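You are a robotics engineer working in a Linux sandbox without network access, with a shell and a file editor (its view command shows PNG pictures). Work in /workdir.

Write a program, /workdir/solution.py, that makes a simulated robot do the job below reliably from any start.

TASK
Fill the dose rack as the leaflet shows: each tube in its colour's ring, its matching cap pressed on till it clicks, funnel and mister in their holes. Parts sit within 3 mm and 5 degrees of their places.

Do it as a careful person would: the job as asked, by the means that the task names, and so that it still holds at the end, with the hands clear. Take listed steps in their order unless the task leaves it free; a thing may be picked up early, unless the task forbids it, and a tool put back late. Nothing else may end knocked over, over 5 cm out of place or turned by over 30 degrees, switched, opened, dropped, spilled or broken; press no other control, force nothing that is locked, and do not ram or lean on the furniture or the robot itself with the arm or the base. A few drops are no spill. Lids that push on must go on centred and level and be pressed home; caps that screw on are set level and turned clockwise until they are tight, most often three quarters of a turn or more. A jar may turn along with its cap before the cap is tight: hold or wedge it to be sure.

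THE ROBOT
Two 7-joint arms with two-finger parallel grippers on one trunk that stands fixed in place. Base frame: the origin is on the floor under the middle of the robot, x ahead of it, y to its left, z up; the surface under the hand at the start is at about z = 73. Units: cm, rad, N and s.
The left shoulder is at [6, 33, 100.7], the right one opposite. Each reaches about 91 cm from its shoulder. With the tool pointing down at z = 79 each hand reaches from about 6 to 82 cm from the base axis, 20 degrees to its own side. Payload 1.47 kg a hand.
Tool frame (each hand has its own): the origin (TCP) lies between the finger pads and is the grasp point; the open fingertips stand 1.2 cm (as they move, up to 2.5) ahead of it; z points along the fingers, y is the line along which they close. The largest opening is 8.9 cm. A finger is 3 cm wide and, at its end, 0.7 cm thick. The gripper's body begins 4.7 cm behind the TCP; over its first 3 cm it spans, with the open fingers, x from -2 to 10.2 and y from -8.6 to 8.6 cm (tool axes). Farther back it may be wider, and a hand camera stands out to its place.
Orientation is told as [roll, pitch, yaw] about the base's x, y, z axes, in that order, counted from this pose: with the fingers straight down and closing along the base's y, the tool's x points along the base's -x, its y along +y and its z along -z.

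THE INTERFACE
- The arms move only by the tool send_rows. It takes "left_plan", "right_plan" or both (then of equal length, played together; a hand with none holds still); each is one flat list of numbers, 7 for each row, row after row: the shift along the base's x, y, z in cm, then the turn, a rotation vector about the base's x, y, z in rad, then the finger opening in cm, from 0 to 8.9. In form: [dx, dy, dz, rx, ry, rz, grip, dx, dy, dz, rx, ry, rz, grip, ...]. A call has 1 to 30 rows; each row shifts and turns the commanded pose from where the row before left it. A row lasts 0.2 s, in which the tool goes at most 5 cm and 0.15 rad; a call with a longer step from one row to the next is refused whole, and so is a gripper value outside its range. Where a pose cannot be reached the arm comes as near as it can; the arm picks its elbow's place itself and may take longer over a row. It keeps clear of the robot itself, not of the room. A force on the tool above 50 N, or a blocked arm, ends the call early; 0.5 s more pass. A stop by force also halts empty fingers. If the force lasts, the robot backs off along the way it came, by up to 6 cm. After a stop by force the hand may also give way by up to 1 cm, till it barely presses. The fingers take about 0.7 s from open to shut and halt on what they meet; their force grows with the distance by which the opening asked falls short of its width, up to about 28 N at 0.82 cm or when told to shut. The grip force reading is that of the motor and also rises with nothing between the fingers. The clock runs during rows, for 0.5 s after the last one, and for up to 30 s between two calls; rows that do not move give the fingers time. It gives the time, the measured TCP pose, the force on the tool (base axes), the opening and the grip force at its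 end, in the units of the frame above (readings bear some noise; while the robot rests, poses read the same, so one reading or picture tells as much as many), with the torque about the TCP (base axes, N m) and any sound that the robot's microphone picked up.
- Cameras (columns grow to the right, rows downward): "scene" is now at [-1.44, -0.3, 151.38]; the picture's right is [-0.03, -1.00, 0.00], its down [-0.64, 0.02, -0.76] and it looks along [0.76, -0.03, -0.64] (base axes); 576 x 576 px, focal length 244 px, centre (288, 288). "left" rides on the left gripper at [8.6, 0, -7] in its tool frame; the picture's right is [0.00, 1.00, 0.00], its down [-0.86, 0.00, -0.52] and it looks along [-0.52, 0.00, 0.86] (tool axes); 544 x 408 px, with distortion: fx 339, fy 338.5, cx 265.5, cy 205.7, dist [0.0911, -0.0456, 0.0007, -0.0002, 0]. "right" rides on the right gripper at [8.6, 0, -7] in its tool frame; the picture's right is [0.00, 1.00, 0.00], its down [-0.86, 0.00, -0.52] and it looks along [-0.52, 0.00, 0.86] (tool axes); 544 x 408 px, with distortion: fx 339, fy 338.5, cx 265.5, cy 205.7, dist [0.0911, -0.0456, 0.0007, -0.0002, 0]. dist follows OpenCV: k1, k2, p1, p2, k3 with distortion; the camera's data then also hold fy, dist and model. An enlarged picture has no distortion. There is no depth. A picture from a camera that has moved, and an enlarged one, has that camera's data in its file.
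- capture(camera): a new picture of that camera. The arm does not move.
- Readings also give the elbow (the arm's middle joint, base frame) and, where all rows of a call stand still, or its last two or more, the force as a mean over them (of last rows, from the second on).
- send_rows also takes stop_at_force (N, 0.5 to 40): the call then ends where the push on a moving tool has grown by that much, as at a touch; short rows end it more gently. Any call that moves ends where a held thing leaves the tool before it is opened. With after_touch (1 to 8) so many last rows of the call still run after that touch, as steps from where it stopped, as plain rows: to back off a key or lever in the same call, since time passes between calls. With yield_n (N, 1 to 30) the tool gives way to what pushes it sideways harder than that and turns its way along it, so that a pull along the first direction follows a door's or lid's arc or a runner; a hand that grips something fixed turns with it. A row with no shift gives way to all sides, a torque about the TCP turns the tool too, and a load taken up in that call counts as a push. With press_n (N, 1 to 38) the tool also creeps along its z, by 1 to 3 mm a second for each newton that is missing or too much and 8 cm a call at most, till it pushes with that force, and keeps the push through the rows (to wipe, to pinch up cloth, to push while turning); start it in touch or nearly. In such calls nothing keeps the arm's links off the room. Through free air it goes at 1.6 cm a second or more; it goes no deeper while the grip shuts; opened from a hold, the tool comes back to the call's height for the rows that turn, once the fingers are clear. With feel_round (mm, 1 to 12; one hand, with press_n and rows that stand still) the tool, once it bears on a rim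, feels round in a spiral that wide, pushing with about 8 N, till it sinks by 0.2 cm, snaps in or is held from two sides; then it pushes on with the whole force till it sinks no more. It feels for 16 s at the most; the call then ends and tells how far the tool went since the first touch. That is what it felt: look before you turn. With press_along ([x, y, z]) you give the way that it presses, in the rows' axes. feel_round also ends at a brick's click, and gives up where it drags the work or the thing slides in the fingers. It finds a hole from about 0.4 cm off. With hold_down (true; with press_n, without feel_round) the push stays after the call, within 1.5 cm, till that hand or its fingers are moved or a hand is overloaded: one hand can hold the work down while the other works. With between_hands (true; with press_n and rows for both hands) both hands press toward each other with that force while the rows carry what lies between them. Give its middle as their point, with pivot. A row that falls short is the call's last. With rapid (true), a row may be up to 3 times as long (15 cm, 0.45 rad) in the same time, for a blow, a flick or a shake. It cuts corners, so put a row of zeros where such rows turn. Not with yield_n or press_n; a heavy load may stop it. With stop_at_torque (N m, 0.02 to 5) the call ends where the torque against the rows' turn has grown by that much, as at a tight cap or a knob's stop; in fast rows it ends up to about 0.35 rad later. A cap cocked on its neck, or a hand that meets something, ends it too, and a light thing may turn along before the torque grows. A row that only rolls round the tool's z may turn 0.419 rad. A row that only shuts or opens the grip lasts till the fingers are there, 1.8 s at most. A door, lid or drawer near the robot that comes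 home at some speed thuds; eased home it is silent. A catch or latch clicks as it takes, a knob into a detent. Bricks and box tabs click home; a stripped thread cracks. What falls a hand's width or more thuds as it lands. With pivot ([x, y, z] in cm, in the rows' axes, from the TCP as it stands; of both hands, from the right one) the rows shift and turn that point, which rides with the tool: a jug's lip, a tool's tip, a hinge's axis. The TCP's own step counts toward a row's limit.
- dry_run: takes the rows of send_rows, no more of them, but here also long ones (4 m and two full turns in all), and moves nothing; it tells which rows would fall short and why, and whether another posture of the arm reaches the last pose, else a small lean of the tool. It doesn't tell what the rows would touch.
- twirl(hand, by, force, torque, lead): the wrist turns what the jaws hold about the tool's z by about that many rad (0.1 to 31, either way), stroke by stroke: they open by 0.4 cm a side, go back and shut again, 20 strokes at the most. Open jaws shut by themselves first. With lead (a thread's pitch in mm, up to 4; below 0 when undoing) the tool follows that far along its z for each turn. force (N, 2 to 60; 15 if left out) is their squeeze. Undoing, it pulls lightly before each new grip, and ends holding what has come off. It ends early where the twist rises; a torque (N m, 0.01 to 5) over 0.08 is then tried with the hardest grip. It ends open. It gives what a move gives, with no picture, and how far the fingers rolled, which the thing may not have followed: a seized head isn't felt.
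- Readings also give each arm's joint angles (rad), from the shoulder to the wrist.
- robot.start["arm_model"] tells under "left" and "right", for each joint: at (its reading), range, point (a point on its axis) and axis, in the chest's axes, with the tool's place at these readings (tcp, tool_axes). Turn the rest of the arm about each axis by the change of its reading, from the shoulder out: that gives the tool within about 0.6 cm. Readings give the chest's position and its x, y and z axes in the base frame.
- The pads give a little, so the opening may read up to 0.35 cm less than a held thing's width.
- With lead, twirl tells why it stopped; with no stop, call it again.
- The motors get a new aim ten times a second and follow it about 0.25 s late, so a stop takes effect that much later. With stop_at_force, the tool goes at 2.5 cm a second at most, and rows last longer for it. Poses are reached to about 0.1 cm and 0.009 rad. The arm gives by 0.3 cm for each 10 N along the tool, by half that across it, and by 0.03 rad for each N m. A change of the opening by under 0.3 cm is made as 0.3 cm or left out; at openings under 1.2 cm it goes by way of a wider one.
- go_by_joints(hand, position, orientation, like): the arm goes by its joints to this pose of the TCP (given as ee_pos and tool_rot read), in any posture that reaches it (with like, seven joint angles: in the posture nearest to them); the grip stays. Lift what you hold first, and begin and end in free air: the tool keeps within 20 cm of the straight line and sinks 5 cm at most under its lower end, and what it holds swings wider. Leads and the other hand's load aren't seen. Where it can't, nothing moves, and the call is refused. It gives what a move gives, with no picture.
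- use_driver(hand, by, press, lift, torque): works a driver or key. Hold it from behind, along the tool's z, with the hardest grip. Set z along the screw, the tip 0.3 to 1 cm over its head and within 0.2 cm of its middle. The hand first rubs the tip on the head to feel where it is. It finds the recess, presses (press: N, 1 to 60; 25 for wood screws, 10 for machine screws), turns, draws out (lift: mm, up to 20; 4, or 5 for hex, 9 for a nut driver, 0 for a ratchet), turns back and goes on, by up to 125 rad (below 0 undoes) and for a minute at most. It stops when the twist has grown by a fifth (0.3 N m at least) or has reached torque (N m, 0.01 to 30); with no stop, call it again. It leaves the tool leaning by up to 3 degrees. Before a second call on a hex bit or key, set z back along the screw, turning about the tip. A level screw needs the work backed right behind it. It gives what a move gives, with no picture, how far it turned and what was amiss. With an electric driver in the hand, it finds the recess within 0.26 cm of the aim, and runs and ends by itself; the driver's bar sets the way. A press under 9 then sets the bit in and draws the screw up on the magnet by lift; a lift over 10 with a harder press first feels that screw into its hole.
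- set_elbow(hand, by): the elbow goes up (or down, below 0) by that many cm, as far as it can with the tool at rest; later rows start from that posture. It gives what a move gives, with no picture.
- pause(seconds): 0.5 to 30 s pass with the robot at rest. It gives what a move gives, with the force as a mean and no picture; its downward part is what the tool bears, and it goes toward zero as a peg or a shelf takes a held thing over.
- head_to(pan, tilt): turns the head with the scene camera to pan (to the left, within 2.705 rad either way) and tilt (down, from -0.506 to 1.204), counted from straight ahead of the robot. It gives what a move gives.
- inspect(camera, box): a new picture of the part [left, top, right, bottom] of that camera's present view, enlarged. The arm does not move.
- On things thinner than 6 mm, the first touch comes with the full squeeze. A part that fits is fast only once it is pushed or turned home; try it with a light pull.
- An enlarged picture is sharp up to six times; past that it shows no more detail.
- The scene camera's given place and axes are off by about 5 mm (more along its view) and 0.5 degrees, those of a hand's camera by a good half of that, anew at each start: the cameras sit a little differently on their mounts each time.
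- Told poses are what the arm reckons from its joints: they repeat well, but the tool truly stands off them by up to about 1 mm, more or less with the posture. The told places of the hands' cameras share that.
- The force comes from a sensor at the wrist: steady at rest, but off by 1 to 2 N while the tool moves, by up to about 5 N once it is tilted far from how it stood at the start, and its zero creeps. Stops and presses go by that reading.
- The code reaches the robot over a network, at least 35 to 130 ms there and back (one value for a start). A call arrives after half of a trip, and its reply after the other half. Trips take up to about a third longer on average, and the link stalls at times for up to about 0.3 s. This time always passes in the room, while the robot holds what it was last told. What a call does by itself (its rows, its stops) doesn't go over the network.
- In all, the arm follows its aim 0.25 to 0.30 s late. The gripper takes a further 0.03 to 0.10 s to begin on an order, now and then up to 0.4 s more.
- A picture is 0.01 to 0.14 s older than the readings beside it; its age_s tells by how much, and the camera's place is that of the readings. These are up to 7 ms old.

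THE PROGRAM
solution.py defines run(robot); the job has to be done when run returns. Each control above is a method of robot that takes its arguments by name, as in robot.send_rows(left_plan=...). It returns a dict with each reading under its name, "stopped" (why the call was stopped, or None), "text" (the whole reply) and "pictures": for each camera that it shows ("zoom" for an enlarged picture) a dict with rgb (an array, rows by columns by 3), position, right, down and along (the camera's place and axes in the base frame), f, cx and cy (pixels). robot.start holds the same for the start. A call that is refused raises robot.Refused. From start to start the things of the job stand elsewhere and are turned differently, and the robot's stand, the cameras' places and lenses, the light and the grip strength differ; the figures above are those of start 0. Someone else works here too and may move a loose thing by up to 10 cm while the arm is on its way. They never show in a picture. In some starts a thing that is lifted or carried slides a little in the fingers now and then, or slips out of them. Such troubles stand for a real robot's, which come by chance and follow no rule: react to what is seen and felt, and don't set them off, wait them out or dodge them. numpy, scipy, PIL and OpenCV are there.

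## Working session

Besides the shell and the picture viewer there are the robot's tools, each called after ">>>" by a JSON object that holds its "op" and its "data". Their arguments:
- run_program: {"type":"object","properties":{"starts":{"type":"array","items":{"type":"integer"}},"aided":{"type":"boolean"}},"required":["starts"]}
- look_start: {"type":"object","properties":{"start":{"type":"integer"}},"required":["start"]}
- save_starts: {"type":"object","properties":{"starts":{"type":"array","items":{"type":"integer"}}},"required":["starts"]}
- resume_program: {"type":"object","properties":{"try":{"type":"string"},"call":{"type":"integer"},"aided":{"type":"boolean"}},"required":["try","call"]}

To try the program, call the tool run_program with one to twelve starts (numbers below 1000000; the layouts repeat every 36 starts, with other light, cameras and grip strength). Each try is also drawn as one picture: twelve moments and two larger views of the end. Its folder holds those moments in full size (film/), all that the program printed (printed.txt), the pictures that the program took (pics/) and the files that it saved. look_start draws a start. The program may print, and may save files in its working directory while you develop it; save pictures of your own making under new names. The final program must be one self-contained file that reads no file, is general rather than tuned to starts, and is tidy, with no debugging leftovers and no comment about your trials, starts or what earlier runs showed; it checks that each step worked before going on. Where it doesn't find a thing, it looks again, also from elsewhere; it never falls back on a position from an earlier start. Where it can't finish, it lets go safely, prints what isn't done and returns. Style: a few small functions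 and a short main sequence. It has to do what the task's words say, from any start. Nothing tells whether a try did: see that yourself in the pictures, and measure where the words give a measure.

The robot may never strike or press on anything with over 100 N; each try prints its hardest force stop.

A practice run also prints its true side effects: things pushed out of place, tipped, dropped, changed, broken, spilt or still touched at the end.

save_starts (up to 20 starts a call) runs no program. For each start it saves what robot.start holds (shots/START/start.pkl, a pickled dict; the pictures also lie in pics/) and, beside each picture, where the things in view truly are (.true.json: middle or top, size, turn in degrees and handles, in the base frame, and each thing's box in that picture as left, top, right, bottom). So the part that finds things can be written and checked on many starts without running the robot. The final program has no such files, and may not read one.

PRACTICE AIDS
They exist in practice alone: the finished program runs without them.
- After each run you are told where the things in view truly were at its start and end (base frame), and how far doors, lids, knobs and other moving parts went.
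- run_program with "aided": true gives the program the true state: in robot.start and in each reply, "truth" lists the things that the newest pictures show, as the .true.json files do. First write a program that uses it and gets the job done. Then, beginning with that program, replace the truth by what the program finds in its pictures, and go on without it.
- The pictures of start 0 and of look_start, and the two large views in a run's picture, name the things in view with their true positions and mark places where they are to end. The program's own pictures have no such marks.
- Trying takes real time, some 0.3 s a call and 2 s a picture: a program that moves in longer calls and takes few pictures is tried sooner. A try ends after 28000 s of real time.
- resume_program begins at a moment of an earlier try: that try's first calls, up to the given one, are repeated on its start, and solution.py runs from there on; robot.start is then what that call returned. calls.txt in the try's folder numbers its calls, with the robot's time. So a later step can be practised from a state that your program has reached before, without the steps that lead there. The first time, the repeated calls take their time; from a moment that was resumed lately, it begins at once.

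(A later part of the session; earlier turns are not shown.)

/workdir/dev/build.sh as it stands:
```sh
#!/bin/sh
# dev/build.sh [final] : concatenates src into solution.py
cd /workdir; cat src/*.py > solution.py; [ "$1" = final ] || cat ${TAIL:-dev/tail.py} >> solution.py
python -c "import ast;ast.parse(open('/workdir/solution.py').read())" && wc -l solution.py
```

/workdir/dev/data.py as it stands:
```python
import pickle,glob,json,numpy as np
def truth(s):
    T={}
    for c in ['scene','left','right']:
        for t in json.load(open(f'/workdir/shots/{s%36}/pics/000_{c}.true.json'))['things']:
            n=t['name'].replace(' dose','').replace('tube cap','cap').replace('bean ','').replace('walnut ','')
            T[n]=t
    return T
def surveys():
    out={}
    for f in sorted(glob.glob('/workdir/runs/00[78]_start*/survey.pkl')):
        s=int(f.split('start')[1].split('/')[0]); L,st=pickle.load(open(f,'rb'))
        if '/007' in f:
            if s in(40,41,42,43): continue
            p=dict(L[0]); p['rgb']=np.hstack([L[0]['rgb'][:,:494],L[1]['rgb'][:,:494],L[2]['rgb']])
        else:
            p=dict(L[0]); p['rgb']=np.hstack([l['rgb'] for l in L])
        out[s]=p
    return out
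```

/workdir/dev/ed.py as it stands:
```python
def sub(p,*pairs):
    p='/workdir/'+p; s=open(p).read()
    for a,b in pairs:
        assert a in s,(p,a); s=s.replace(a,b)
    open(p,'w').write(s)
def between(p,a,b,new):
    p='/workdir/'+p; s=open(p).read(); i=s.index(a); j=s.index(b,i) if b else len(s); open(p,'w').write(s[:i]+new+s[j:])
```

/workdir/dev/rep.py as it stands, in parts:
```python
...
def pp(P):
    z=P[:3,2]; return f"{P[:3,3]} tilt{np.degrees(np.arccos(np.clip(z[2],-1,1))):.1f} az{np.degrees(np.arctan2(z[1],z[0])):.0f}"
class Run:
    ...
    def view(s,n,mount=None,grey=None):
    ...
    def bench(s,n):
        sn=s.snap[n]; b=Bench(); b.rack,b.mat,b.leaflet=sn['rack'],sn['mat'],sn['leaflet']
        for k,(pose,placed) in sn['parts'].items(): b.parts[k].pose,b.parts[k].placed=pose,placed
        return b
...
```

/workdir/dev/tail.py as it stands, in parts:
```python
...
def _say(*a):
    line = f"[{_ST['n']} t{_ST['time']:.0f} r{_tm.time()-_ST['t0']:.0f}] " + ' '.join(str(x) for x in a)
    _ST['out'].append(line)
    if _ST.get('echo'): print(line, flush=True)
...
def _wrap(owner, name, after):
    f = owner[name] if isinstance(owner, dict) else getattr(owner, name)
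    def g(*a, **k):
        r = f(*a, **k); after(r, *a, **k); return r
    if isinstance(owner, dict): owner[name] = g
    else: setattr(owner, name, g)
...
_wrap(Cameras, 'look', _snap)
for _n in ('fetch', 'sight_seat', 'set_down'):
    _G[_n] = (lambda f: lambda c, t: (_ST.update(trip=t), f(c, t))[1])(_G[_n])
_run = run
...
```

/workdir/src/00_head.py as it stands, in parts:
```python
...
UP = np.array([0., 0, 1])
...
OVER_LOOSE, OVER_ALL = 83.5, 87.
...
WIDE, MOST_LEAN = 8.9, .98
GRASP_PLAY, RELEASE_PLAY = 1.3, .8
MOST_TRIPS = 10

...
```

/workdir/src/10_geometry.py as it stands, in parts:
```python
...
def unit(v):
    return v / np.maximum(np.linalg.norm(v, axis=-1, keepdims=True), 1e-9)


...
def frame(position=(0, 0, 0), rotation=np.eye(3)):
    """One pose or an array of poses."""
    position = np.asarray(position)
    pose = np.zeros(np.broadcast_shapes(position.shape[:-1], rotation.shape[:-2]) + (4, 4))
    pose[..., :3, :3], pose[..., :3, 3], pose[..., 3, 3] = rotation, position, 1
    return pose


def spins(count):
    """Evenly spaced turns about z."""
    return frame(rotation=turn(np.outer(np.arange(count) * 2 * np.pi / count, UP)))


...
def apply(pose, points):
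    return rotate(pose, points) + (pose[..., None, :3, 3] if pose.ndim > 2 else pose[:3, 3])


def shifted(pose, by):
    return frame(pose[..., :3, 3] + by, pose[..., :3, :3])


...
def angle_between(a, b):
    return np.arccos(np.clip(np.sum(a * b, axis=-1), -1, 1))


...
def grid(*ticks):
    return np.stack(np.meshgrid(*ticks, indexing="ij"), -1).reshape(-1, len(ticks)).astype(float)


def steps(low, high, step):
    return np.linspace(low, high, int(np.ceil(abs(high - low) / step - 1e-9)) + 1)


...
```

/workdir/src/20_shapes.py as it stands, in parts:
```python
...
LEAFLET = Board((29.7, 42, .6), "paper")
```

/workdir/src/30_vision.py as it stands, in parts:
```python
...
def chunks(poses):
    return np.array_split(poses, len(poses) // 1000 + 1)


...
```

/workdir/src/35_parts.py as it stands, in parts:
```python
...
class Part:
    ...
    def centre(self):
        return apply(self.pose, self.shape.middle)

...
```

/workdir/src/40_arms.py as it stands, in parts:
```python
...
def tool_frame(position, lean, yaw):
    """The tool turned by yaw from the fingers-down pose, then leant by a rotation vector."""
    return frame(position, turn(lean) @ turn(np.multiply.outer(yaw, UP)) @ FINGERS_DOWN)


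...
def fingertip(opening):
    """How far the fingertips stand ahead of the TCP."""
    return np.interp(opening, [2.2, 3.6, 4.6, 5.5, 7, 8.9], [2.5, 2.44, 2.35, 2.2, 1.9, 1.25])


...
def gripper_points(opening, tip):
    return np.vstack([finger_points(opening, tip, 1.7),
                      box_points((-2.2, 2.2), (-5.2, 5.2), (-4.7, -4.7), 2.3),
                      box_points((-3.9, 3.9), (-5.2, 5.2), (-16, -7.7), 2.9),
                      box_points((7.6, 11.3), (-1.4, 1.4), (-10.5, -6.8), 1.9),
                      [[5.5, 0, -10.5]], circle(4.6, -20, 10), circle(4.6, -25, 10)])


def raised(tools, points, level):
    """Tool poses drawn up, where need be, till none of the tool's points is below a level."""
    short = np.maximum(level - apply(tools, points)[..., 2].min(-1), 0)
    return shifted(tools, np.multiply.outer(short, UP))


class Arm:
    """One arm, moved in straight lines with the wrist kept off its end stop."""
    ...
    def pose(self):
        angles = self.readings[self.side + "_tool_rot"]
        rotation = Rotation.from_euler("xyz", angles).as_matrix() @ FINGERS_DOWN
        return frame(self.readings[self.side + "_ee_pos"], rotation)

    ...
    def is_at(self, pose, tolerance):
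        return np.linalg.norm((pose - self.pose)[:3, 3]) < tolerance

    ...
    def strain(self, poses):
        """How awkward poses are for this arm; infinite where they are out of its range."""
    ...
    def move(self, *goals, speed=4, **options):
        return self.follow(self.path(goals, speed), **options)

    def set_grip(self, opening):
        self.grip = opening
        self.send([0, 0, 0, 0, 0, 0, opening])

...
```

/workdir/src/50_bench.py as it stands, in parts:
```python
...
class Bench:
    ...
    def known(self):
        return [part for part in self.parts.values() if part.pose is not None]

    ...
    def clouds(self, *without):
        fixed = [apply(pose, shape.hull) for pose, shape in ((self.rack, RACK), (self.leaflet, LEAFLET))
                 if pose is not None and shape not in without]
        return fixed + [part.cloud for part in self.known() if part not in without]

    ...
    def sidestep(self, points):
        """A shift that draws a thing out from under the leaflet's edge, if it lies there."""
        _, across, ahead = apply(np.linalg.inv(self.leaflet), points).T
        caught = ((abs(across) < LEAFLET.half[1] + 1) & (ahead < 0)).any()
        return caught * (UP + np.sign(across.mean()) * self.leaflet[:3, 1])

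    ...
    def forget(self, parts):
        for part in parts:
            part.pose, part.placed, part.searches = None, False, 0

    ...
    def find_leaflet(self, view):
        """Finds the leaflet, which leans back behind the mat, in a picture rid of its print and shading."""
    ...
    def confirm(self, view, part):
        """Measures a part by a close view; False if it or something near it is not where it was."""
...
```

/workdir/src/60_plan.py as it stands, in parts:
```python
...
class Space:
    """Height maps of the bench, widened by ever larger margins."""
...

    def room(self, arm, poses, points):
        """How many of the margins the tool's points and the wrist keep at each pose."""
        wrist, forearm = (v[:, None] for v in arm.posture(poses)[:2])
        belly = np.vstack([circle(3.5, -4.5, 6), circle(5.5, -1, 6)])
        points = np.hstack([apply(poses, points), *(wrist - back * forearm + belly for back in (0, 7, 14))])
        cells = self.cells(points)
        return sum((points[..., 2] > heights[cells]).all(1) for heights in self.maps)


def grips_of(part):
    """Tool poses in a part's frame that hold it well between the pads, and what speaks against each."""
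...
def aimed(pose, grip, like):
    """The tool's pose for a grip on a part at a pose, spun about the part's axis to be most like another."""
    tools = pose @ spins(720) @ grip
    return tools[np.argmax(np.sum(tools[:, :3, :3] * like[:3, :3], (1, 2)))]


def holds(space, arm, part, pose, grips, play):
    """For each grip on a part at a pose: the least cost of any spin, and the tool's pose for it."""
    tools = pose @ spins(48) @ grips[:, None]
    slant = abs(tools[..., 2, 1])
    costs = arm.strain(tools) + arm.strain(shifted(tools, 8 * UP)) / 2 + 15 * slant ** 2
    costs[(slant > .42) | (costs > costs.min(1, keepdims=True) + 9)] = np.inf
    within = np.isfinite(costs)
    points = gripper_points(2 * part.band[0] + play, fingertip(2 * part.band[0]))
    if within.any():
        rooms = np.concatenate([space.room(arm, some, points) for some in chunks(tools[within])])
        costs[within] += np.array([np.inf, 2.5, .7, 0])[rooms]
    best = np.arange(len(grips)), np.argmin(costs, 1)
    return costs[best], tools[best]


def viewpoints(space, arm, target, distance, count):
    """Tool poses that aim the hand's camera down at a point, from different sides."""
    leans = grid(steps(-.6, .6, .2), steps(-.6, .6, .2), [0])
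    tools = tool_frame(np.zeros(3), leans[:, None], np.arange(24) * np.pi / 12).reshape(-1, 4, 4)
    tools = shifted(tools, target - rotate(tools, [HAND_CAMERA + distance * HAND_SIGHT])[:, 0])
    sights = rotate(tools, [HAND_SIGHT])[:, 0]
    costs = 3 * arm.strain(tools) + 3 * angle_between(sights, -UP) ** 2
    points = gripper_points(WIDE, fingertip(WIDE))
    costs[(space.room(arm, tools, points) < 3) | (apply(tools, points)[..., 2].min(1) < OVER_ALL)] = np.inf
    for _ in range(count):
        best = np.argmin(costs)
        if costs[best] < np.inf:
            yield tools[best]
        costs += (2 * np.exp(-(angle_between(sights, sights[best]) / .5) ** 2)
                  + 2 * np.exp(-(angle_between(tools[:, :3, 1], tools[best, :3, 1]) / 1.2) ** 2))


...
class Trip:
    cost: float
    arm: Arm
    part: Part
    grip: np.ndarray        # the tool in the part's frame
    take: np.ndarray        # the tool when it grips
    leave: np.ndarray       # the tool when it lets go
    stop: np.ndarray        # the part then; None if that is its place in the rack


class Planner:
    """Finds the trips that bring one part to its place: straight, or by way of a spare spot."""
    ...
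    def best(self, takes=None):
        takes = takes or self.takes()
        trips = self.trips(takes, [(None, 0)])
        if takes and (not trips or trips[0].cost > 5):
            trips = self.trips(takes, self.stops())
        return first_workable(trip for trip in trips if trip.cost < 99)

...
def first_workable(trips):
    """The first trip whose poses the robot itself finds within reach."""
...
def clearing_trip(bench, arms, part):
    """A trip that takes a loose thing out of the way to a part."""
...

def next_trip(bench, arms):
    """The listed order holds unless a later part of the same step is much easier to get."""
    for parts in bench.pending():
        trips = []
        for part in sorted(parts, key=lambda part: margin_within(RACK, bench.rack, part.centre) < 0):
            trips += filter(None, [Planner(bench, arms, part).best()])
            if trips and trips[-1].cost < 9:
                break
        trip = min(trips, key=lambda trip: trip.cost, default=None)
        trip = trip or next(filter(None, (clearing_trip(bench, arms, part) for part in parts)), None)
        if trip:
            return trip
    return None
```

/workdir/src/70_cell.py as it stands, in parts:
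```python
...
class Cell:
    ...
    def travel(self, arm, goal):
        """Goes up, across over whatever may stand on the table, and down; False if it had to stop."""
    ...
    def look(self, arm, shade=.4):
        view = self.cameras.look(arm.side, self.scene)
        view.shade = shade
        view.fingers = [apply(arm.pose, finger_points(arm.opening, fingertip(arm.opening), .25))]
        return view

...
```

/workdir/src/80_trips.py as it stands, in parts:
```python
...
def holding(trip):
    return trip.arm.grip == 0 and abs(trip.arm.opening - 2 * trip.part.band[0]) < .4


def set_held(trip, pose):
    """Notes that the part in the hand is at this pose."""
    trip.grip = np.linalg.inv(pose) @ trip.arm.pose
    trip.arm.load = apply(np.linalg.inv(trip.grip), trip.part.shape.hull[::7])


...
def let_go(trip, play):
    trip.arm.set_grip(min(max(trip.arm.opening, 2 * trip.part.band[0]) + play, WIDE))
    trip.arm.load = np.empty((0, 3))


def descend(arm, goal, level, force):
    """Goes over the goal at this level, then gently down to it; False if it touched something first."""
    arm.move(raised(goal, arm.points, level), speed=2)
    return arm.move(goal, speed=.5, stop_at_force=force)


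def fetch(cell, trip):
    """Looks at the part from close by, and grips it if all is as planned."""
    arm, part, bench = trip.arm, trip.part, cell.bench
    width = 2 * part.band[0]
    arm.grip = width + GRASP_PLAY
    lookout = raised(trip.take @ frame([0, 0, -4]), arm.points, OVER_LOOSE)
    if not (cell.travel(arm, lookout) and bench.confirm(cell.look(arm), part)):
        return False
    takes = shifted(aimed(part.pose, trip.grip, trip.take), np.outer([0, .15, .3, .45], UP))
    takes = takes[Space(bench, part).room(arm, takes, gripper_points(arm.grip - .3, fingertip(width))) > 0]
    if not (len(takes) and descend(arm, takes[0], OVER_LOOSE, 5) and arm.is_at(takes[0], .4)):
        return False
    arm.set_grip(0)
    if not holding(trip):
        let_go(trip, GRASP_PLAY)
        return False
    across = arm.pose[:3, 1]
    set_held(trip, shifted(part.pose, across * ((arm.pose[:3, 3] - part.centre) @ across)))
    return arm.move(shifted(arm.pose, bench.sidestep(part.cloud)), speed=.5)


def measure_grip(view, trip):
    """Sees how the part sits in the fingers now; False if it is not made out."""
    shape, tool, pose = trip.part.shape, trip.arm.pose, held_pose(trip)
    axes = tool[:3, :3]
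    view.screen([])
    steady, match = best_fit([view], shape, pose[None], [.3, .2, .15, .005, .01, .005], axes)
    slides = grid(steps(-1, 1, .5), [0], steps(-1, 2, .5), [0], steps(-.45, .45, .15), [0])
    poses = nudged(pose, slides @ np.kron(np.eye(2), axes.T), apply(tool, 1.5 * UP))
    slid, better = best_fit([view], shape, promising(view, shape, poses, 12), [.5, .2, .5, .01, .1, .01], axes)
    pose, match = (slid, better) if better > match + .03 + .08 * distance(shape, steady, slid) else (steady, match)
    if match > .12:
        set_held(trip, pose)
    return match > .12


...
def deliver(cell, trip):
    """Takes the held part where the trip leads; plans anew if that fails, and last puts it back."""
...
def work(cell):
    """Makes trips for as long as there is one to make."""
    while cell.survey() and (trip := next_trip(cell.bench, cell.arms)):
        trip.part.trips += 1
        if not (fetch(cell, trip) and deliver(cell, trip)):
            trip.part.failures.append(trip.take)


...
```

```bash
cd /workdir; cat dev/t_plan.py; cat dev/vis.py | head -50; ls shots | head -60; ls runs/013_start25
```

```text
exec(open('/workdir/dev/vis.py').read())
import pickle,os
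# offline planning on the true layouts (headings of lying things are taken as pointing away from the mat)
Arm.can_follow=lambda self,g: True
def bench_of(s):
    T=truth(s); b=Bench(); st=pickle.load(open(f'/workdir/shots/{s}/start.pkl','rb'))
    v=View('scene',st['pictures']['scene'],np.eye(4),1.); g=np.median(v.sample(v.project(grid(np.arange(32,42),np.arange(-35,35),[73]))[0]),0)
    v=View('scene',st['pictures']['scene'],np.eye(4),g)
    r=T['rack']; b.rack=frame(np.array(r['centre'])+[0,0,1.8],turn(UP*np.radians(r['yaw']+90)))
    f=f'/workdir/mine/furn{s}.pkl'
    if os.path.exists(f): b.mat,b.leaflet=pickle.load(open(f,'rb'))
    else:
        b.find_mat_and_leaflet(v); m=b.mat[:3,3]; M=frame([round((m[0]-1)/5)*5+1,round((m[1]-2.5)/5)*5+2.5,74])
        if s==31 or b.leaflet is None:
            M=frame([71,-2.5,74]) if s==31 else M; b.leaflet=M@frame([27.3,7,12.3],turn([0,-1.05,0]))
        else: b.leaflet=shifted(b.leaflet,M[:3,3]-m)
        b.mat=M; pickle.dump((b.mat,b.leaflet),open(f,'wb'))
    for n,t in T.items():
        if n=='rack': continue
        p=b.parts[n]; c=np.array(t['centre'])
        if t['tilt']>40:
            h=np.radians(t['yaw']+90); d=np.array([np.cos(h),np.sin(h),0])
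            e=abs(c-b.mat[:3,3])[:2]-MAT.half; k=np.argmax(e)
            if d[k]*(c-b.mat[:3,3])[k]<0: h+=np.pi
            P=frame(rotation=turn(UP*h)@turn([0,np.radians(t['tilt']),0]))
        else: P=frame(rotation=turn([0,-np.radians(t['tilt']),0]))
        p.pose=shifted(P,c-apply(P,p.shape.middle))
        if 'cap' not in n or t['tilt']<3:
            p.pose=b.settled(p,p.pose); p.pose[2,3]+=max(0,np.max(b.level(p.cloud)-p.cloud[:,2]))*(.5 if t['tilt']>40 else 0)
    return b,[Arm(None,st,x) for x in('left','right')]
clearing0=clearing_trip
if os.environ.get("NOCLEAR"): clearing_trip=lambda *a: None
if __name__=="__main__":
  for s in [int(a) for a in sys.argv[1:]] or range(36):
    b,arms=bench_of(s); out=f'{s}:'; t0=time.time()
    for k in range(40):
        pend=next((x for x in b.pending() if x),[])
        t=next_trip(b,arms)
        if t is None: break
        t.part.trips+=1; beta=np.degrees(np.arctan2(-t.grip[0,2],-t.grip[2,2]))
        if t.cost>(6 if t.part.is_cap else 3) or t.stop is not None or t.part not in pend: out+=f" | {t.part.name} {t.arm.side[0]} c{t.cost:.1f} b{beta:.0f}"+('' if t.stop is None else f"->spot{t.stop[:2,3].round()}t{np.degrees(np.arccos(t.stop[2,2])):.0f}")+('' if t.part in pend else ' CLEAR' if t.stop is not None else ' ORDER!')
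        t.part.placed=t.stop is None; t.part.pose=b.seat(t.part) if t.stop is None else t.stop
    left=[p.name for p in b.known() if not p.placed]
    if left: out+=f' FAIL{left}'
    print(f'{time.time()-t0:.0f}s',out,flush=True)
import glob,json,sys,time
from PIL import Image
sys.path.insert(0,'/workdir/dev')
from data import truth,surveys
for f in sorted(glob.glob('/workdir/src/*.py')): exec(compile(open(f).read(),f,'exec'))
def loadpic(f):
    p=json.load(open(f[:-4]+'.json')); im=np.array(Image.open(f).convert('RGB'))
    if 'dist' in p:
        K=np.array([[p['f'],0,p['cx']-.5],[0,p['fy'],p['cy']-.5],[0,0,1]]); K2=K.copy(); K2[1,1]=p['f']
        im=cv2.undistort(im,K,np.array(p['dist'],float),None,K2)
    p['rgb']=im; return p
def canvas(view,k=1): return cv2.resize(np.clip(view.rgb*120,0,255).astype(np.uint8),None,fx=k,fy=k,interpolation=cv2.INTER_CUBIC)
def draw(im,view,shape,pose,k=1,text=None,col=(0,255,255)):
    m=match_edges(view,shape,pose[None],.1); px=view.project(m.points[0])[0]
    for p,s,sh,q,o,sl in zip(px,m.seen[0],m.shown[0],m.quality[0],m.offsets[0],m.slack[0]):
        if sh and abs(p).max()<5000: cv2.circle(im,tuple(((p+.5)*k*16-8).astype(int)),int(10*max(1,k/1.5)),(col if q>.3 and abs(o)<sl else (255,0,255)) if s else (0,0,255),-1,cv2.LINE_AA,4)
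    if text:
        p=view.project(apply(pose,shape.middle))[0]*k
        cv2.putText(im,text,(int(p[0])-20,int(p[1])+45),0,.4,(255,255,255),1,cv2.LINE_AA)
def survey_view(s,S={}):
    if not S: S.update(surveys())
    p=S[s]; v=View("scene",p,np.eye(4),1.)
    g=np.median(v.sample(v.project(grid(np.arange(32,42),np.arange(-35,35),[73]))[0]),0)
    v=View("scene",p,np.eye(4),g); T=truth(s); b=Bench()
    R,sc=b.find_board(v,RACK,'walnut',77.5,np.arange(72)*np.pi/36,[2,2,1,.03,.03,.2])
    r=T['rack']; d=np.array(r['centre'])+1.75*R[:3,2]-R[:3,3]
    v=View("scene",p,frame(v.pose[:3,:3].T@d),g); b.rack=shifted(R,d); b.find_mat_and_leaflet(v)
    return v,b,T
def crop(view,shape,pose,half=5.5,size=280,text='',marks=True):
    p,d=view.project(apply(pose,shape.middle)); h=half*view.f/d; k=size/(2*h)
    import copy
    v=copy.copy(view); A=np.array([[k,0,(size-1)/2-k*p[0]],[0,k,(size-1)/2-k*p[1]]])
    im=cv2.warpAffine(np.clip(view.rgb*130,0,255).astype(np.uint8),A,(size,size),flags=cv2.INTER_CUBIC)
    if marks:
        m=match_edges(view,shape,pose[None],.1); px=view.project(m.points[0])[0]@A[:,:2].T+A[:,2]
        for p,s,sh,q,o,sl in zip(px,m.seen[0],m.shown[0],m.quality[0],m.offsets[0],m.slack[0]):
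            if sh and abs(p).max()<5000: cv2.circle(im,tuple((p*16).astype(int)),12,((0,255,255) if q>.4 and abs(o)<sl else (255,0,255)) if s else (0,0,255),-1,cv2.LINE_AA,4)
    cv2.putText(im,text,(3,12),0,.42,(255,255,0),1,cv2.LINE_AA); return im
def sheet(ims,cols,f='/workdir/mine/m.png'):
    ims=ims+[ims[0]*0]*(-len(ims)%cols); Image.fromarray(np.vstack([np.hstack(ims[i:i+cols]) for i in range(0,len(ims),cols)])).save(f)
0
1
10
11
12
13
14
15
16
17
18
19
2
20
21
22
23
24
25
26
27
28
29
3
30
31
32
33
34
35
4
5
6
7
8
9
calls.txt
film
film.png
log.txt
pics
printed.txt
replies.pkl
solution.py
```

```bash
cd /workdir && cat > /tmp/g2.py <<'E'
exec(open('/workdir/dev/rep.py').read())
Arm.can_follow=lambda s,g:True
for nm,n,name in(('013_start25',203,'blue tube'),('013_start20',424,'mister'),('013_start5',91,'purple tube')):
    R=Run(nm); n=max(k for k in R.snap if k<=n and R.snap[k]['camera']=='scene'); m=min(k for k in R.snap if k>n and R.snap[k]['trip'] and R.snap[k]['trip'][0]==name); b=R.bench(m); b.find_leaflet(R.view(n)); arms=[R.arm(n,s) for s in('left','right')]
    part=b.parts[name]; print('==',nm,pp(part.pose),'leaflet foot',apply(b.leaflet,[[-14.85,-21,0],[-14.85,21,0]]).ravel(), 'mat',pp(b.mat))
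    print('  near',[(p.name,p.centre.round(1)) for p in b.known() if p is not part and np.linalg.norm(p.centre-part.centre)<16])
    grips,gc=grips_of(part); space=Space(b,part)
    for arm in arms:
        tools=part.pose@spins(48)@grips[:,None]; slant=abs(tools[...,2,1])
        s1=arm.strain(tools); s2=arm.strain(shifted(tools,8*UP))
        ok=np.isfinite(s1+s2)&(slant<=.42); print('  ',arm.side,'reachable',np.isfinite(s1).sum(),ok.sum())
        if ok.any():
            for play in(1.3,.8,.4):
                pts=gripper_points(2*part.band[0]+play,fingertip(2*part.band[0]))
                print('     play',play,'room',(space.room(arm,tools[ok],pts)>0).sum(),'w/o leaflet',(Space(b,part,LEAFLET).room(arm,tools[ok],pts)>0).sum())
            zs=tools[ok][:,:3,2]; print('     lean range',np.degrees(angle_between(zs,-UP)).min(),np.degrees(angle_between(zs,-UP)).max())
E
python /tmp/g2.py
```

```text
== 013_start25 [ 77.73 -13.76  74.76] tilt90.0 az5 leaflet foot [ 78.57 -11.42  73.32  78.16  30.57  73.34] mat [60.62  2.5  73.98] tilt0.0 az103
  near [('red tube', array([ 67.1, -11.2,  78.3]))]
   left reachable 78 56
     play 1.3 room 0 w/o leaflet 0
     play 0.8 room 0 w/o leaflet 0
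     play 0.4 room 0 w/o leaflet 0
     lean range 42.274242274967115 53.569437385780105
   right reachable 1497 695
     play 1.3 room 0 w/o leaflet 80
     play 0.8 room 0 w/o leaflet 99
     play 0.4 room 0 w/o leaflet 100
     lean range 15.000762757652424 53.569441512716764
== 013_start20 [76.98 34.11 74.06] tilt90.0 az1 leaflet foot [ 78.65 -11.35  73.32  78.5   30.65  73.35] mat [60.71  2.63 73.99] tilt0.0 az171
  near []
   left reachable 1711 730
     play 1.3 room 0 w/o leaflet 12
     play 0.8 room 2 w/o leaflet 24
     play 0.4 room 10 w/o leaflet 24
     lean range 0.00269114504950478 53.57127727856801
   right reachable 0 0
== 013_start5 [ 77.48 -17.21  74.71] tilt90.0 az-4 leaflet foot [ 78.53 -11.5   73.33  78.43  30.5   73.35] mat [60.6   2.45 73.99] tilt0.0 az173
  near [('blue tube', array([ 82.5, -23.1,  74.7])), ('red tube', array([ 71.1, -17.1,  78.1]))]
   left reachable 0 0
   right reachable 1693 925
     play 1.3 room 5 w/o leaflet 5
     play 0.8 room 8 w/o leaflet 10
     play 0.4 room 10 w/o leaflet 18
     lean range 14.975742681153148 53.54562719309079
```

```bash
cd /workdir && cat dev/ed.py && cat > /tmp/e.py <<'E'
exec(open('/workdir/dev/ed.py').read())
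sub('src/00_head.py',("GRASP_PLAY, RELEASE_PLAY = 1.3, .8\n","GRASP_PLAY, RELEASE_PLAY, STROKE = 1.3, .8, 3.\n"))
sub('src/60_plan.py',
("""    stop: np.ndarray        # the part then; None if that is its place in the rack
""","""    stop: np.ndarray        # the part then; None if that is its place in the rack
    rolls: bool = False     # whether the fingertips only roll it along
"""),
("""def next_trip(bench, arms):""",'''def rolling_way(bench, arms, part):
    """The way in which a lying part is free to roll to where it can be gripped, or None."""
    others = cKDTree(np.vstack(bench.clouds(part)))
    ways = [sense * unit(np.cross(UP, part.pose[:3, 2])) for sense in (1, -1) if abs(part.pose[2, 2]) < .5]
    for length in (1.5, 3, 4.5, 6):
        ways = [way for way in ways if others.query(part.cloud + length * way)[0].min() > .4]
        for way in ways:
            if Planner(bench, arms, replace(part, pose=shifted(part.pose, length * way)), [part]).best():
                return way
    return None


def rolling_trip(bench, arms, part):
    """A stroke of the shut fingertips over a part that lies too hemmed in to be gripped."""
    way = rolling_way(bench, arms, part)
    if way is None:
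        return None
    radius, low, high = part.band
    height, lean, yaw = grid(steps(low + .5, high - .5, 1), steps(-.9, .9, .1), [0, np.pi]).T
    takes = tool_frame(np.zeros(3), np.outer(lean, way), yaw + np.arctan2(way[1], way[0]))
    tops = apply(part.pose, np.outer(height, UP)) + (radius + .8) * UP
    takes = shifted(takes, tops - fingertip(0) * takes[:, :3, 2])
    leaves, stop = shifted(takes, STROKE * way), shifted(part.pose, STROKE / 2 * way)
    space, trips = Space(bench, part), []
    for arm in arms:
        costs = sum(arm.strain(tools) + space.cramp(arm, tools, gripper_points(0, fingertip(0)))
                    for tools in (takes, leaves)) + .5 * abs(height - part.shape.middle[2])
        trips += [Trip(cost, arm, part, np.linalg.inv(part.pose) @ take, take, leave, stop, True)
                  for cost, take, leave in zip(costs, takes, leaves) if cost < np.inf]
    return first_workable(sorted(trips, key=lambda trip: trip.cost))


def next_trip(bench, arms):'''),
("""        trip = trip or next(filter(None, (clearing_trip(bench, arms, part) for part in parts)), None)
""","""        for helping_trip in (clearing_trip, rolling_trip):
            trip = trip or next(filter(None, (helping_trip(bench, arms, part) for part in parts)), None)
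"""),
("""        rooms = np.concatenate([space.room(arm, some, points) for some in chunks(tools[within])])
        costs[within] += np.array([np.inf, 2.5, .7, 0])[rooms]
""","""        costs[within] += np.concatenate([space.cramp(arm, some, points) for some in chunks(tools[within])])
"""),
('''    def room(self, arm, poses, points):
        """How many of the margins the tool's points and the wrist keep at each pose."""''',
'''    def cramp(self, arm, poses, points):
        """What it costs that the tool's points or the wrist come near things; infinite where they may touch."""'''),
("""        return sum((points[..., 2] > heights[cells]).all(1) for heights in self.maps)
""","""        return np.array([np.inf, 2.5, .7, 0])[sum((points[..., 2] > heights[cells]).all(1) for heights in self.maps)]
"""),
("(space.room(arm, tools, points) < 3)","(space.cramp(arm, tools, points) > 0)"))
between('src/80_trips.py','def fetch(','def measure_grip(','''def approach(cell, trip, opening):
    """Looks at the part from close by, and brings the fingers to it if all is as planned."""
    arm, part, bench = trip.arm, trip.part, cell.bench
    arm.grip = opening
    lookout = raised(trip.take @ frame([0, 0, -4]), arm.points, OVER_LOOSE)
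    if not (cell.travel(arm, lookout) and bench.confirm(cell.look(arm), part)):
        return False
    takes = shifted(aimed(part.pose, trip.grip, trip.take), np.outer([0, .15, .3, .45], UP))
    points = gripper_points(opening - .3, fingertip(2 * part.band[0]))
    takes = takes[Space(bench, part).cramp(arm, takes, points) < np.inf]
    return len(takes) > 0 and descend(arm, takes[0], OVER_LOOSE, 5) and arm.is_at(takes[0], .4)


def roll(cell, trip):
    """Touches the top of a lying part and strokes across it; the next survey finds where it went."""
    arm = trip.arm
    if not approach(cell, trip, 0):
        return False
    touched = not arm.move(shifted(arm.pose, -1.5 * UP), speed=.25, stop_at_force=3)
    if touched:
        arm.move(shifted(arm.pose, (trip.leave - trip.take)[:3, 3]), speed=.25, press_n=6, press_along=(-UP).tolist())
    arm.move(shifted(arm.pose, UP), speed=.25)
    cell.bench.forget([trip.part])
    return touched


def fetch(cell, trip):
    """Grips the part; False if it is not in the fingers."""
    arm, part = trip.arm, trip.part
    if not approach(cell, trip, 2 * part.band[0] + GRASP_PLAY):
        return False
    arm.set_grip(0)
    if not holding(trip):
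        let_go(trip, GRASP_PLAY)
        return False
    across = arm.pose[:3, 1]
    set_held(trip, shifted(part.pose, across * ((arm.pose[:3, 3] - part.centre) @ across)))
    return arm.move(shifted(arm.pose, cell.bench.sidestep(part.cloud)), speed=.5)


''')
sub('src/80_trips.py',("        if not (fetch(cell, trip) and deliver(cell, trip)):","        if not (roll(cell, trip) if trip.rolls else fetch(cell, trip) and deliver(cell, trip)):"))
sub('dev/tail.py',("for _n in ('fetch', 'sight_seat', 'set_down'):","_wrap(_G, 'roll', lambda r, c, t: _say('  ROLL', r))\nfor _n in ('approach', 'sight_seat', 'set_down'):"),("(lambda f: lambda c, t: (_ST.update(trip=t), f(c, t))[1])","(lambda f: lambda c, t, *a: (_ST.update(trip=t), f(c, t, *a))[1])"))
E
python /tmp/e.py; grep -n "room(" src/*; cat > /tmp/g.py <<'E'
exec(open('/workdir/dev/rep.py').read())
Arm.can_follow=lambda s,g:True
for nm,n,name in(('013_start25',203,'blue tube'),('013_start20',424,'mister'),('013_start5',91,'purple tube')):
    R=Run(nm); n=max(k for k in R.snap if k<=n and R.snap[k]['camera']=='scene'); m=min(k for k in R.snap if k>n and R.snap[k]['trip'] and R.snap[k]['trip'][0]==name); b=R.bench(m); b.find_leaflet(R.view(n)); arms=[R.arm(n,s) for s in('left','right')]
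    p=b.parts[name]
    for k in range(5):
        t0=time.time(); t=Planner(b,arms,p).best() or rolling_trip(b,arms,p); print(nm,pp(p.pose),t and (round(t.cost,1),t.rolls,t.arm.side,pp(t.take),t.take[2,1].round(2)),round(time.time()-t0))
        if not t or not t.rolls: break
        p.pose=t.stop
E
python /tmp/g.py; cat dev/odd.py
```

```text
def sub(p,*pairs):
    p='/workdir/'+p; s=open(p).read()
    for a,b in pairs:
        assert a in s,(p,a); s=s.replace(a,b)
    open(p,'w').write(s)
def between(p,a,b,new):
    p='/workdir/'+p; s=open(p).read(); i=s.index(a); j=s.index(b,i) if b else len(s); open(p,'w').write(s[:i]+new+s[j:])
013_start25 [ 77.73 -13.76  74.76] tilt90.0 az5 (np.float64(2.1), True, 'right', '[ 77.49 -13.78  79.74] tilt162.8 az5', np.float64(0.3)) 4
013_start25 [ 77.86 -15.25  74.76] tilt90.0 az5 (np.float64(0.6), True, 'right', '[ 81.08 -14.97  79.66] tilt157.1 az5', np.float64(0.39)) 4
013_start25 [ 77.99 -16.75  74.76] tilt90.0 az5 (np.float64(8.0), False, 'right', '[ 78.62 -16.69  76.34] tilt165.0 az5', np.float64(-0.0)) 3
013_start20 [76.98 34.11 74.06] tilt90.0 az1 (np.float64(0.3), True, 'left', '[79.74 34.14 78.33] tilt162.8 az1', np.float64(-0.3)) 3
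013_start20 [76.97 35.61 74.06] tilt90.0 az1 (np.float64(11.6), False, 'left', '[78.87 35.63 76.29] tilt165.0 az1', np.float64(-0.0)) 3
013_start5 [ 77.48 -17.21  74.71] tilt90.0 az-4 (np.float64(11.3), False, 'right', '[ 77.99 -16.68  76.8 ] tilt158.9 az-48', np.float64(0.26)) 4
import sys,re,subprocess
# only the unusual trips
out=subprocess.run([sys.executable,'/workdir/dev/sum.py',*sys.argv[1:]],capture_output=True,text=True).stdout
for l in out.splitlines():
    l=re.sub(r' UNWIND@\d+','',l); l=re.sub(r'( f)+(?=\s|$)',' f',l)
    if ':' in l and not l.startswith('=='):
        h,t=l.split(':',1); rest=re.sub(r' (c0\.[5-9]\d?|g\.[4-9]\d|p\d\d|<snap>|IN-?0\.[0-2]\d?)(?=\s|$)','',t).strip()
        c=re.search(r' c(\d+\.\d)',h)
        if not rest and c and float(c[1])<6: continue
    print(l[:260])
```

```bash
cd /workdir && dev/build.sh
```

```text
1679 solution.py
```

>>> {"op": "run_program", "data": {"starts": [25,20,33,21]}}

```text
start 25: the program ran to its end; ended at 845 s after 429 calls; force stops 0; side effects: none; picture: runs/014_start25/film.png
truly, at the start (base frame, cm): walnut dose rack middle [56.5, 2.5, 75.7], turned -90.0 degrees; red dose tube middle [67.2, -11.2, 78.2], turned 47.0 degrees; yellow dose tube middle [67.4, 17.1, 78.2], turned -97.0 degrees; blue dose tube middle [82.0, -13.4, 74.8], turned 95.0 degrees; pink dose tube middle [68.7, 8.9, 78.2], turned 72.0 degrees; green dose tube middle [66.9, 40.4, 78.2], turned -54.0 degrees; purple dose tube middle [57.5, -26.4, 78.2], turned -45.0 degrees; orange dose tube middle [74.0, -11.1, 78.2], turned 57.0 degrees; white dose tube middle [67.6, 29.0, 78.2], turned 136.0 degrees; bean funnel middle [70.7, -32.4, 76.8], turned -91.0 degrees; bean mister middle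 [65.7, 34.8, 77.8], turned -124.0 degrees; red tube cap middle [56.7, 24.0, 75.0], turned -90.0 degrees; yellow tube cap middle [50.4, -33.1, 75.0], turned 147.0 degrees; blue tube cap middle [49.7, 39.1, 75.0], turned 73.0 degrees; pink tube cap middle [41.1, -18.4, 74.0], turned -109.0 degrees; green tube cap middle [49.5, -19.9, 75.0], turned -93.0 degrees
truly, at the end (base frame, cm): walnut dose rack middle [56.5, 2.5, 75.7], turned -90.0 degrees; red dose tube middle [53.6, 14.1, 79.5], turned 37.0 degrees; yellow dose tube middle [53.6, 8.4, 79.5], turned -74.0 degrees; blue dose tube middle [53.6, 2.7, 79.5], turned -111.0 degrees; pink dose tube middle [53.6, -3.1, 79.5], turned 169.0 degrees; green dose tube middle [59.6, 14.1, 79.5], turned 166.0 degrees; purple dose tube middle [59.6, 8.5, 79.5], turned 84.0 degrees; orange dose tube middle [59.6, 2.6, 79.5], turned 104.0 degrees; white dose tube middle [59.6, -2.9, 79.5], turned -146.0 degrees; bean funnel middle [59.4, -9.1, 78.1], turned 123.0 degrees; bean mister middle [53.2, -9.1, 79.1], turned 84.0 degrees; red tube cap middle [53.6, 14.1, 84.0], turned 102.0 degrees; yellow tube cap middle [53.6, 8.4, 84.0], turned 107.0 degrees; blue tube cap middle [53.6, 2.7, 84.0], turned -46.0 degrees; pink tube cap middle [53.6, -3.1, 84.0], turned 120.0 degrees; green tube cap middle [59.6, 14.1, 84.0], turned 147.0 degrees
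The rack is filled.

start 20: the program ran to its end; ended at 974 s after 489 calls; force stops 0; side effects: none; picture: runs/014_start20/film.png
truly, at the start (base frame, cm): walnut dose rack middle [56.5, 2.5, 75.7], turned -90.0 degrees; red dose tube middle [82.4, -15.5, 74.8], turned 0.0 degrees; yellow dose tube middle [65.8, 23.4, 78.2], turned -109.0 degrees; blue dose tube middle [82.1, -22.3, 74.8], turned 0.0 degrees; pink dose tube middle [70.3, 10.5, 78.2], turned -114.0 degrees; green dose tube middle [73.0, 28.2, 78.2], turned 58.0 degrees; purple dose tube middle [70.2, -13.3, 78.2], turned -148.0 degrees; orange dose tube middle [67.4, -20.5, 78.2], turned 59.0 degrees; white dose tube middle [70.2, 37.2, 78.2], turned -177.0 degrees; bean funnel middle [64.3, -38.8, 76.8], turned -165.0 degrees; bean mister middle [80.8, 34.0, 74.1], turned -90.0 degrees; red tube cap middle [48.8, 41.7, 75.0], turned -167.0 degrees; yellow tube cap middle [42.1, -27.9, 74.0], turned -88.0 degrees; blue tube cap middle [40.5, 19.8, 74.0], turned 147.0 degrees; pink tube cap middle [56.9, -25.3, 75.0], turned 66.0 degrees; green tube cap middle [48.5, -36.5, 75.0], turned 67.0 degrees
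truly, at the end (base frame, cm): walnut dose rack middle [56.5, 2.5, 75.7], turned -90.0 degrees; red dose tube middle [53.6, 14.1, 79.5], turned -30.0 degrees; yellow dose tube middle [53.6, 8.5, 79.5], turned 138.0 degrees; blue dose tube middle [53.6, 2.8, 79.5], turned -38.0 degrees; pink dose tube middle [53.6, -2.9, 79.5], turned -74.0 degrees; green dose tube middle [59.6, 14.2, 79.5], turned -75.0 degrees; purple dose tube middle [59.5, 8.4, 79.5], turned -32.0 degrees; white dose tube middle [59.6, -3.0, 79.5], turned 64.0 degrees; bean funnel middle [59.3, -9.1, 78.1], turned 145.0 degrees; bean mister middle [53.4, -9.2, 79.1], turned 117.0 degrees; red tube cap middle [53.6, 14.1, 84.0], turned 126.0 degrees; yellow tube cap middle [53.6, 8.5, 84.0], turned 153.0 degrees; blue tube cap middle [53.6, 2.8, 84.0], turned 69.0 degrees; pink tube cap middle [53.6, -2.9, 84.0], turned 38.0 degrees; green tube cap middle [59.6, 14.2, 84.0], turned -118.0 degrees; purple tube cap middle [59.5, 8.4, 84.0], turned -62.0 degrees
The rack is filled.

start 33: the program ran to its end; ended at 749 s after 390 calls; force stops 0; side effects: none; picture: runs/014_start33/film.png
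truly, at the start (base frame, cm): walnut dose rack middle [45.9, -10.5, 75.3], turned -93.0 degrees; red dose tube middle [66.5, -27.2, 78.2], turned 158.0 degrees; yellow dose tube middle [67.5, 16.2, 78.2], turned 106.0 degrees; blue dose tube middle [72.5, -29.6, 78.2], turned 124.0 degrees; pink dose tube middle [71.0, 3.9, 78.2], turned 33.0 degrees; green dose tube middle [70.3, 34.6, 78.2], turned -133.0 degrees; purple dose tube middle [82.2, -21.2, 74.8], turned -90.0 degrees; orange dose tube middle [69.2, -16.8, 78.2], turned 128.0 degrees; white dose tube middle [61.3, 28.3, 78.2], turned 158.0 degrees; bean mister middle [68.8, 41.3, 76.8], turned 153.0 degrees; red tube cap middle [41.1, 30.4, 74.0], turned -20.0 degrees; yellow tube cap middle [53.1, -36.9, 75.0], turned 88.0 degrees; blue tube cap middle [55.4, 21.0, 75.0], turned 96.0 degrees; pink tube cap middle [41.5, -30.6, 74.0], turned -131.0 degrees; green tube cap middle [56.7, -24.0, 75.0], turned -90.0 degrees; purple tube cap middle [54.3, 35.6, 75.0], turned -98.0 degrees
truly, at the end (base frame, cm): walnut dose rack middle [45.9, -10.5, 75.3], turned -93.0 degrees; red dose tube middle [43.2, 1.4, 78.8], turned -103.0 degrees; yellow dose tube middle [43.0, -4.3, 78.8], turned 148.0 degrees; blue dose tube middle [42.5, -10.2, 78.8], turned 47.0 degrees; pink dose tube middle [42.3, -15.9, 78.8], turned -123.0 degrees; green dose tube middle [49.3, 1.0, 79.3], turned 104.0 degrees; purple dose tube middle [48.9, -4.8, 79.3], turned -164.0 degrees; orange dose tube middle [48.6, -10.5, 79.3], turned -75.0 degrees; white dose tube middle [48.2, -16.0, 79.3], turned 122.0 degrees; bean funnel middle [47.9, -22.2, 78.0], turned -87.0 degrees; bean mister middle [41.6, -21.9, 78.3], turned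 -4.0 degrees; red tube cap middle [42.8, 1.4, 83.3], turned 71.0 degrees; yellow tube cap middle [42.6, -4.3, 83.3], turned 76.0 degrees; blue tube cap middle [42.1, -10.1, 83.2], turned -44.0 degrees; pink tube cap middle [41.9, -15.8, 83.3], turned 110.0 degrees; green tube cap middle [48.9, 1.1, 83.8], turned -147.0 degrees
The rack is filled.

start 21: the program ran to its end; ended at 857 s after 441 calls; force stops 0; side effects: none; picture: runs/014_start21/film.png
truly, at the start (base frame, cm): walnut dose rack middle [50.1, -14.1, 75.3], turned 4.0 degrees; red dose tube middle [70.0, -41.2, 78.2], turned -85.0 degrees; yellow dose tube middle [70.4, 3.1, 78.2], turned -31.0 degrees; blue dose tube middle [71.9, -26.5, 78.2], turned -41.0 degrees; pink dose tube middle [63.2, 11.9, 78.2], turned -49.0 degrees; green dose tube middle [59.6, 20.4, 78.2], turned 155.0 degrees; purple dose tube middle [83.4, -40.5, 74.8], turned 88.0 degrees; orange dose tube middle [62.4, -40.5, 78.2], turned -42.0 degrees; white dose tube middle [71.4, 22.4, 78.2], turned -116.0 degrees; bean funnel middle [70.9, -52.7, 76.8], turned -117.0 degrees; bean mister middle [66.9, 33.5, 74.1], turned -177.0 degrees; red tube cap middle [52.9, 11.6, 75.0], turned 54.0 degrees; yellow tube cap middle [49.6, -50.6, 75.0], turned 152.0 degrees; blue tube cap middle [40.7, 13.9, 74.0], turned -41.0 degrees; pink tube cap middle [46.4, -43.0, 75.0], turned 77.0 degrees; green tube cap middle [56.7, -34.0, 75.0], turned -90.0 degrees
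truly, at the end (base frame, cm): walnut dose rack middle [50.1, -14.1, 75.3], turned 4.0 degrees; red dose tube middle [38.5, -17.9, 78.6], turned -131.0 degrees; yellow dose tube middle [44.3, -17.5, 78.8], turned 43.0 degrees; blue dose tube middle [50.0, -17.1, 79.0], turned 146.0 degrees; pink dose tube middle [55.7, -16.6, 79.2], turned -65.0 degrees; green dose tube middle [38.2, -11.8, 78.6], turned -153.0 degrees; purple dose tube middle [43.9, -11.4, 78.8], turned 100.0 degrees; orange dose tube middle [49.6, -11.1, 79.0], turned -127.0 degrees; white dose tube middle [55.2, -10.7, 79.2], turned -19.0 degrees; bean funnel middle [61.5, -10.6, 78.1], turned 46.0 degrees; bean mister middle [61.8, -16.6, 79.0], turned -6.0 degrees; red tube cap middle [38.3, -17.9, 83.1], turned 21.0 degrees; yellow tube cap middle [44.1, -17.5, 83.3], turned 179.0 degrees; blue tube cap middle [49.8, -17.1, 83.5], turned -7.0 degrees; pink tube cap middle [55.5, -16.6, 83.7], turned 48.0 degrees; green tube cap middle [38.0, -11.8, 83.1], turned -114.0 degrees
The rack is filled.
```

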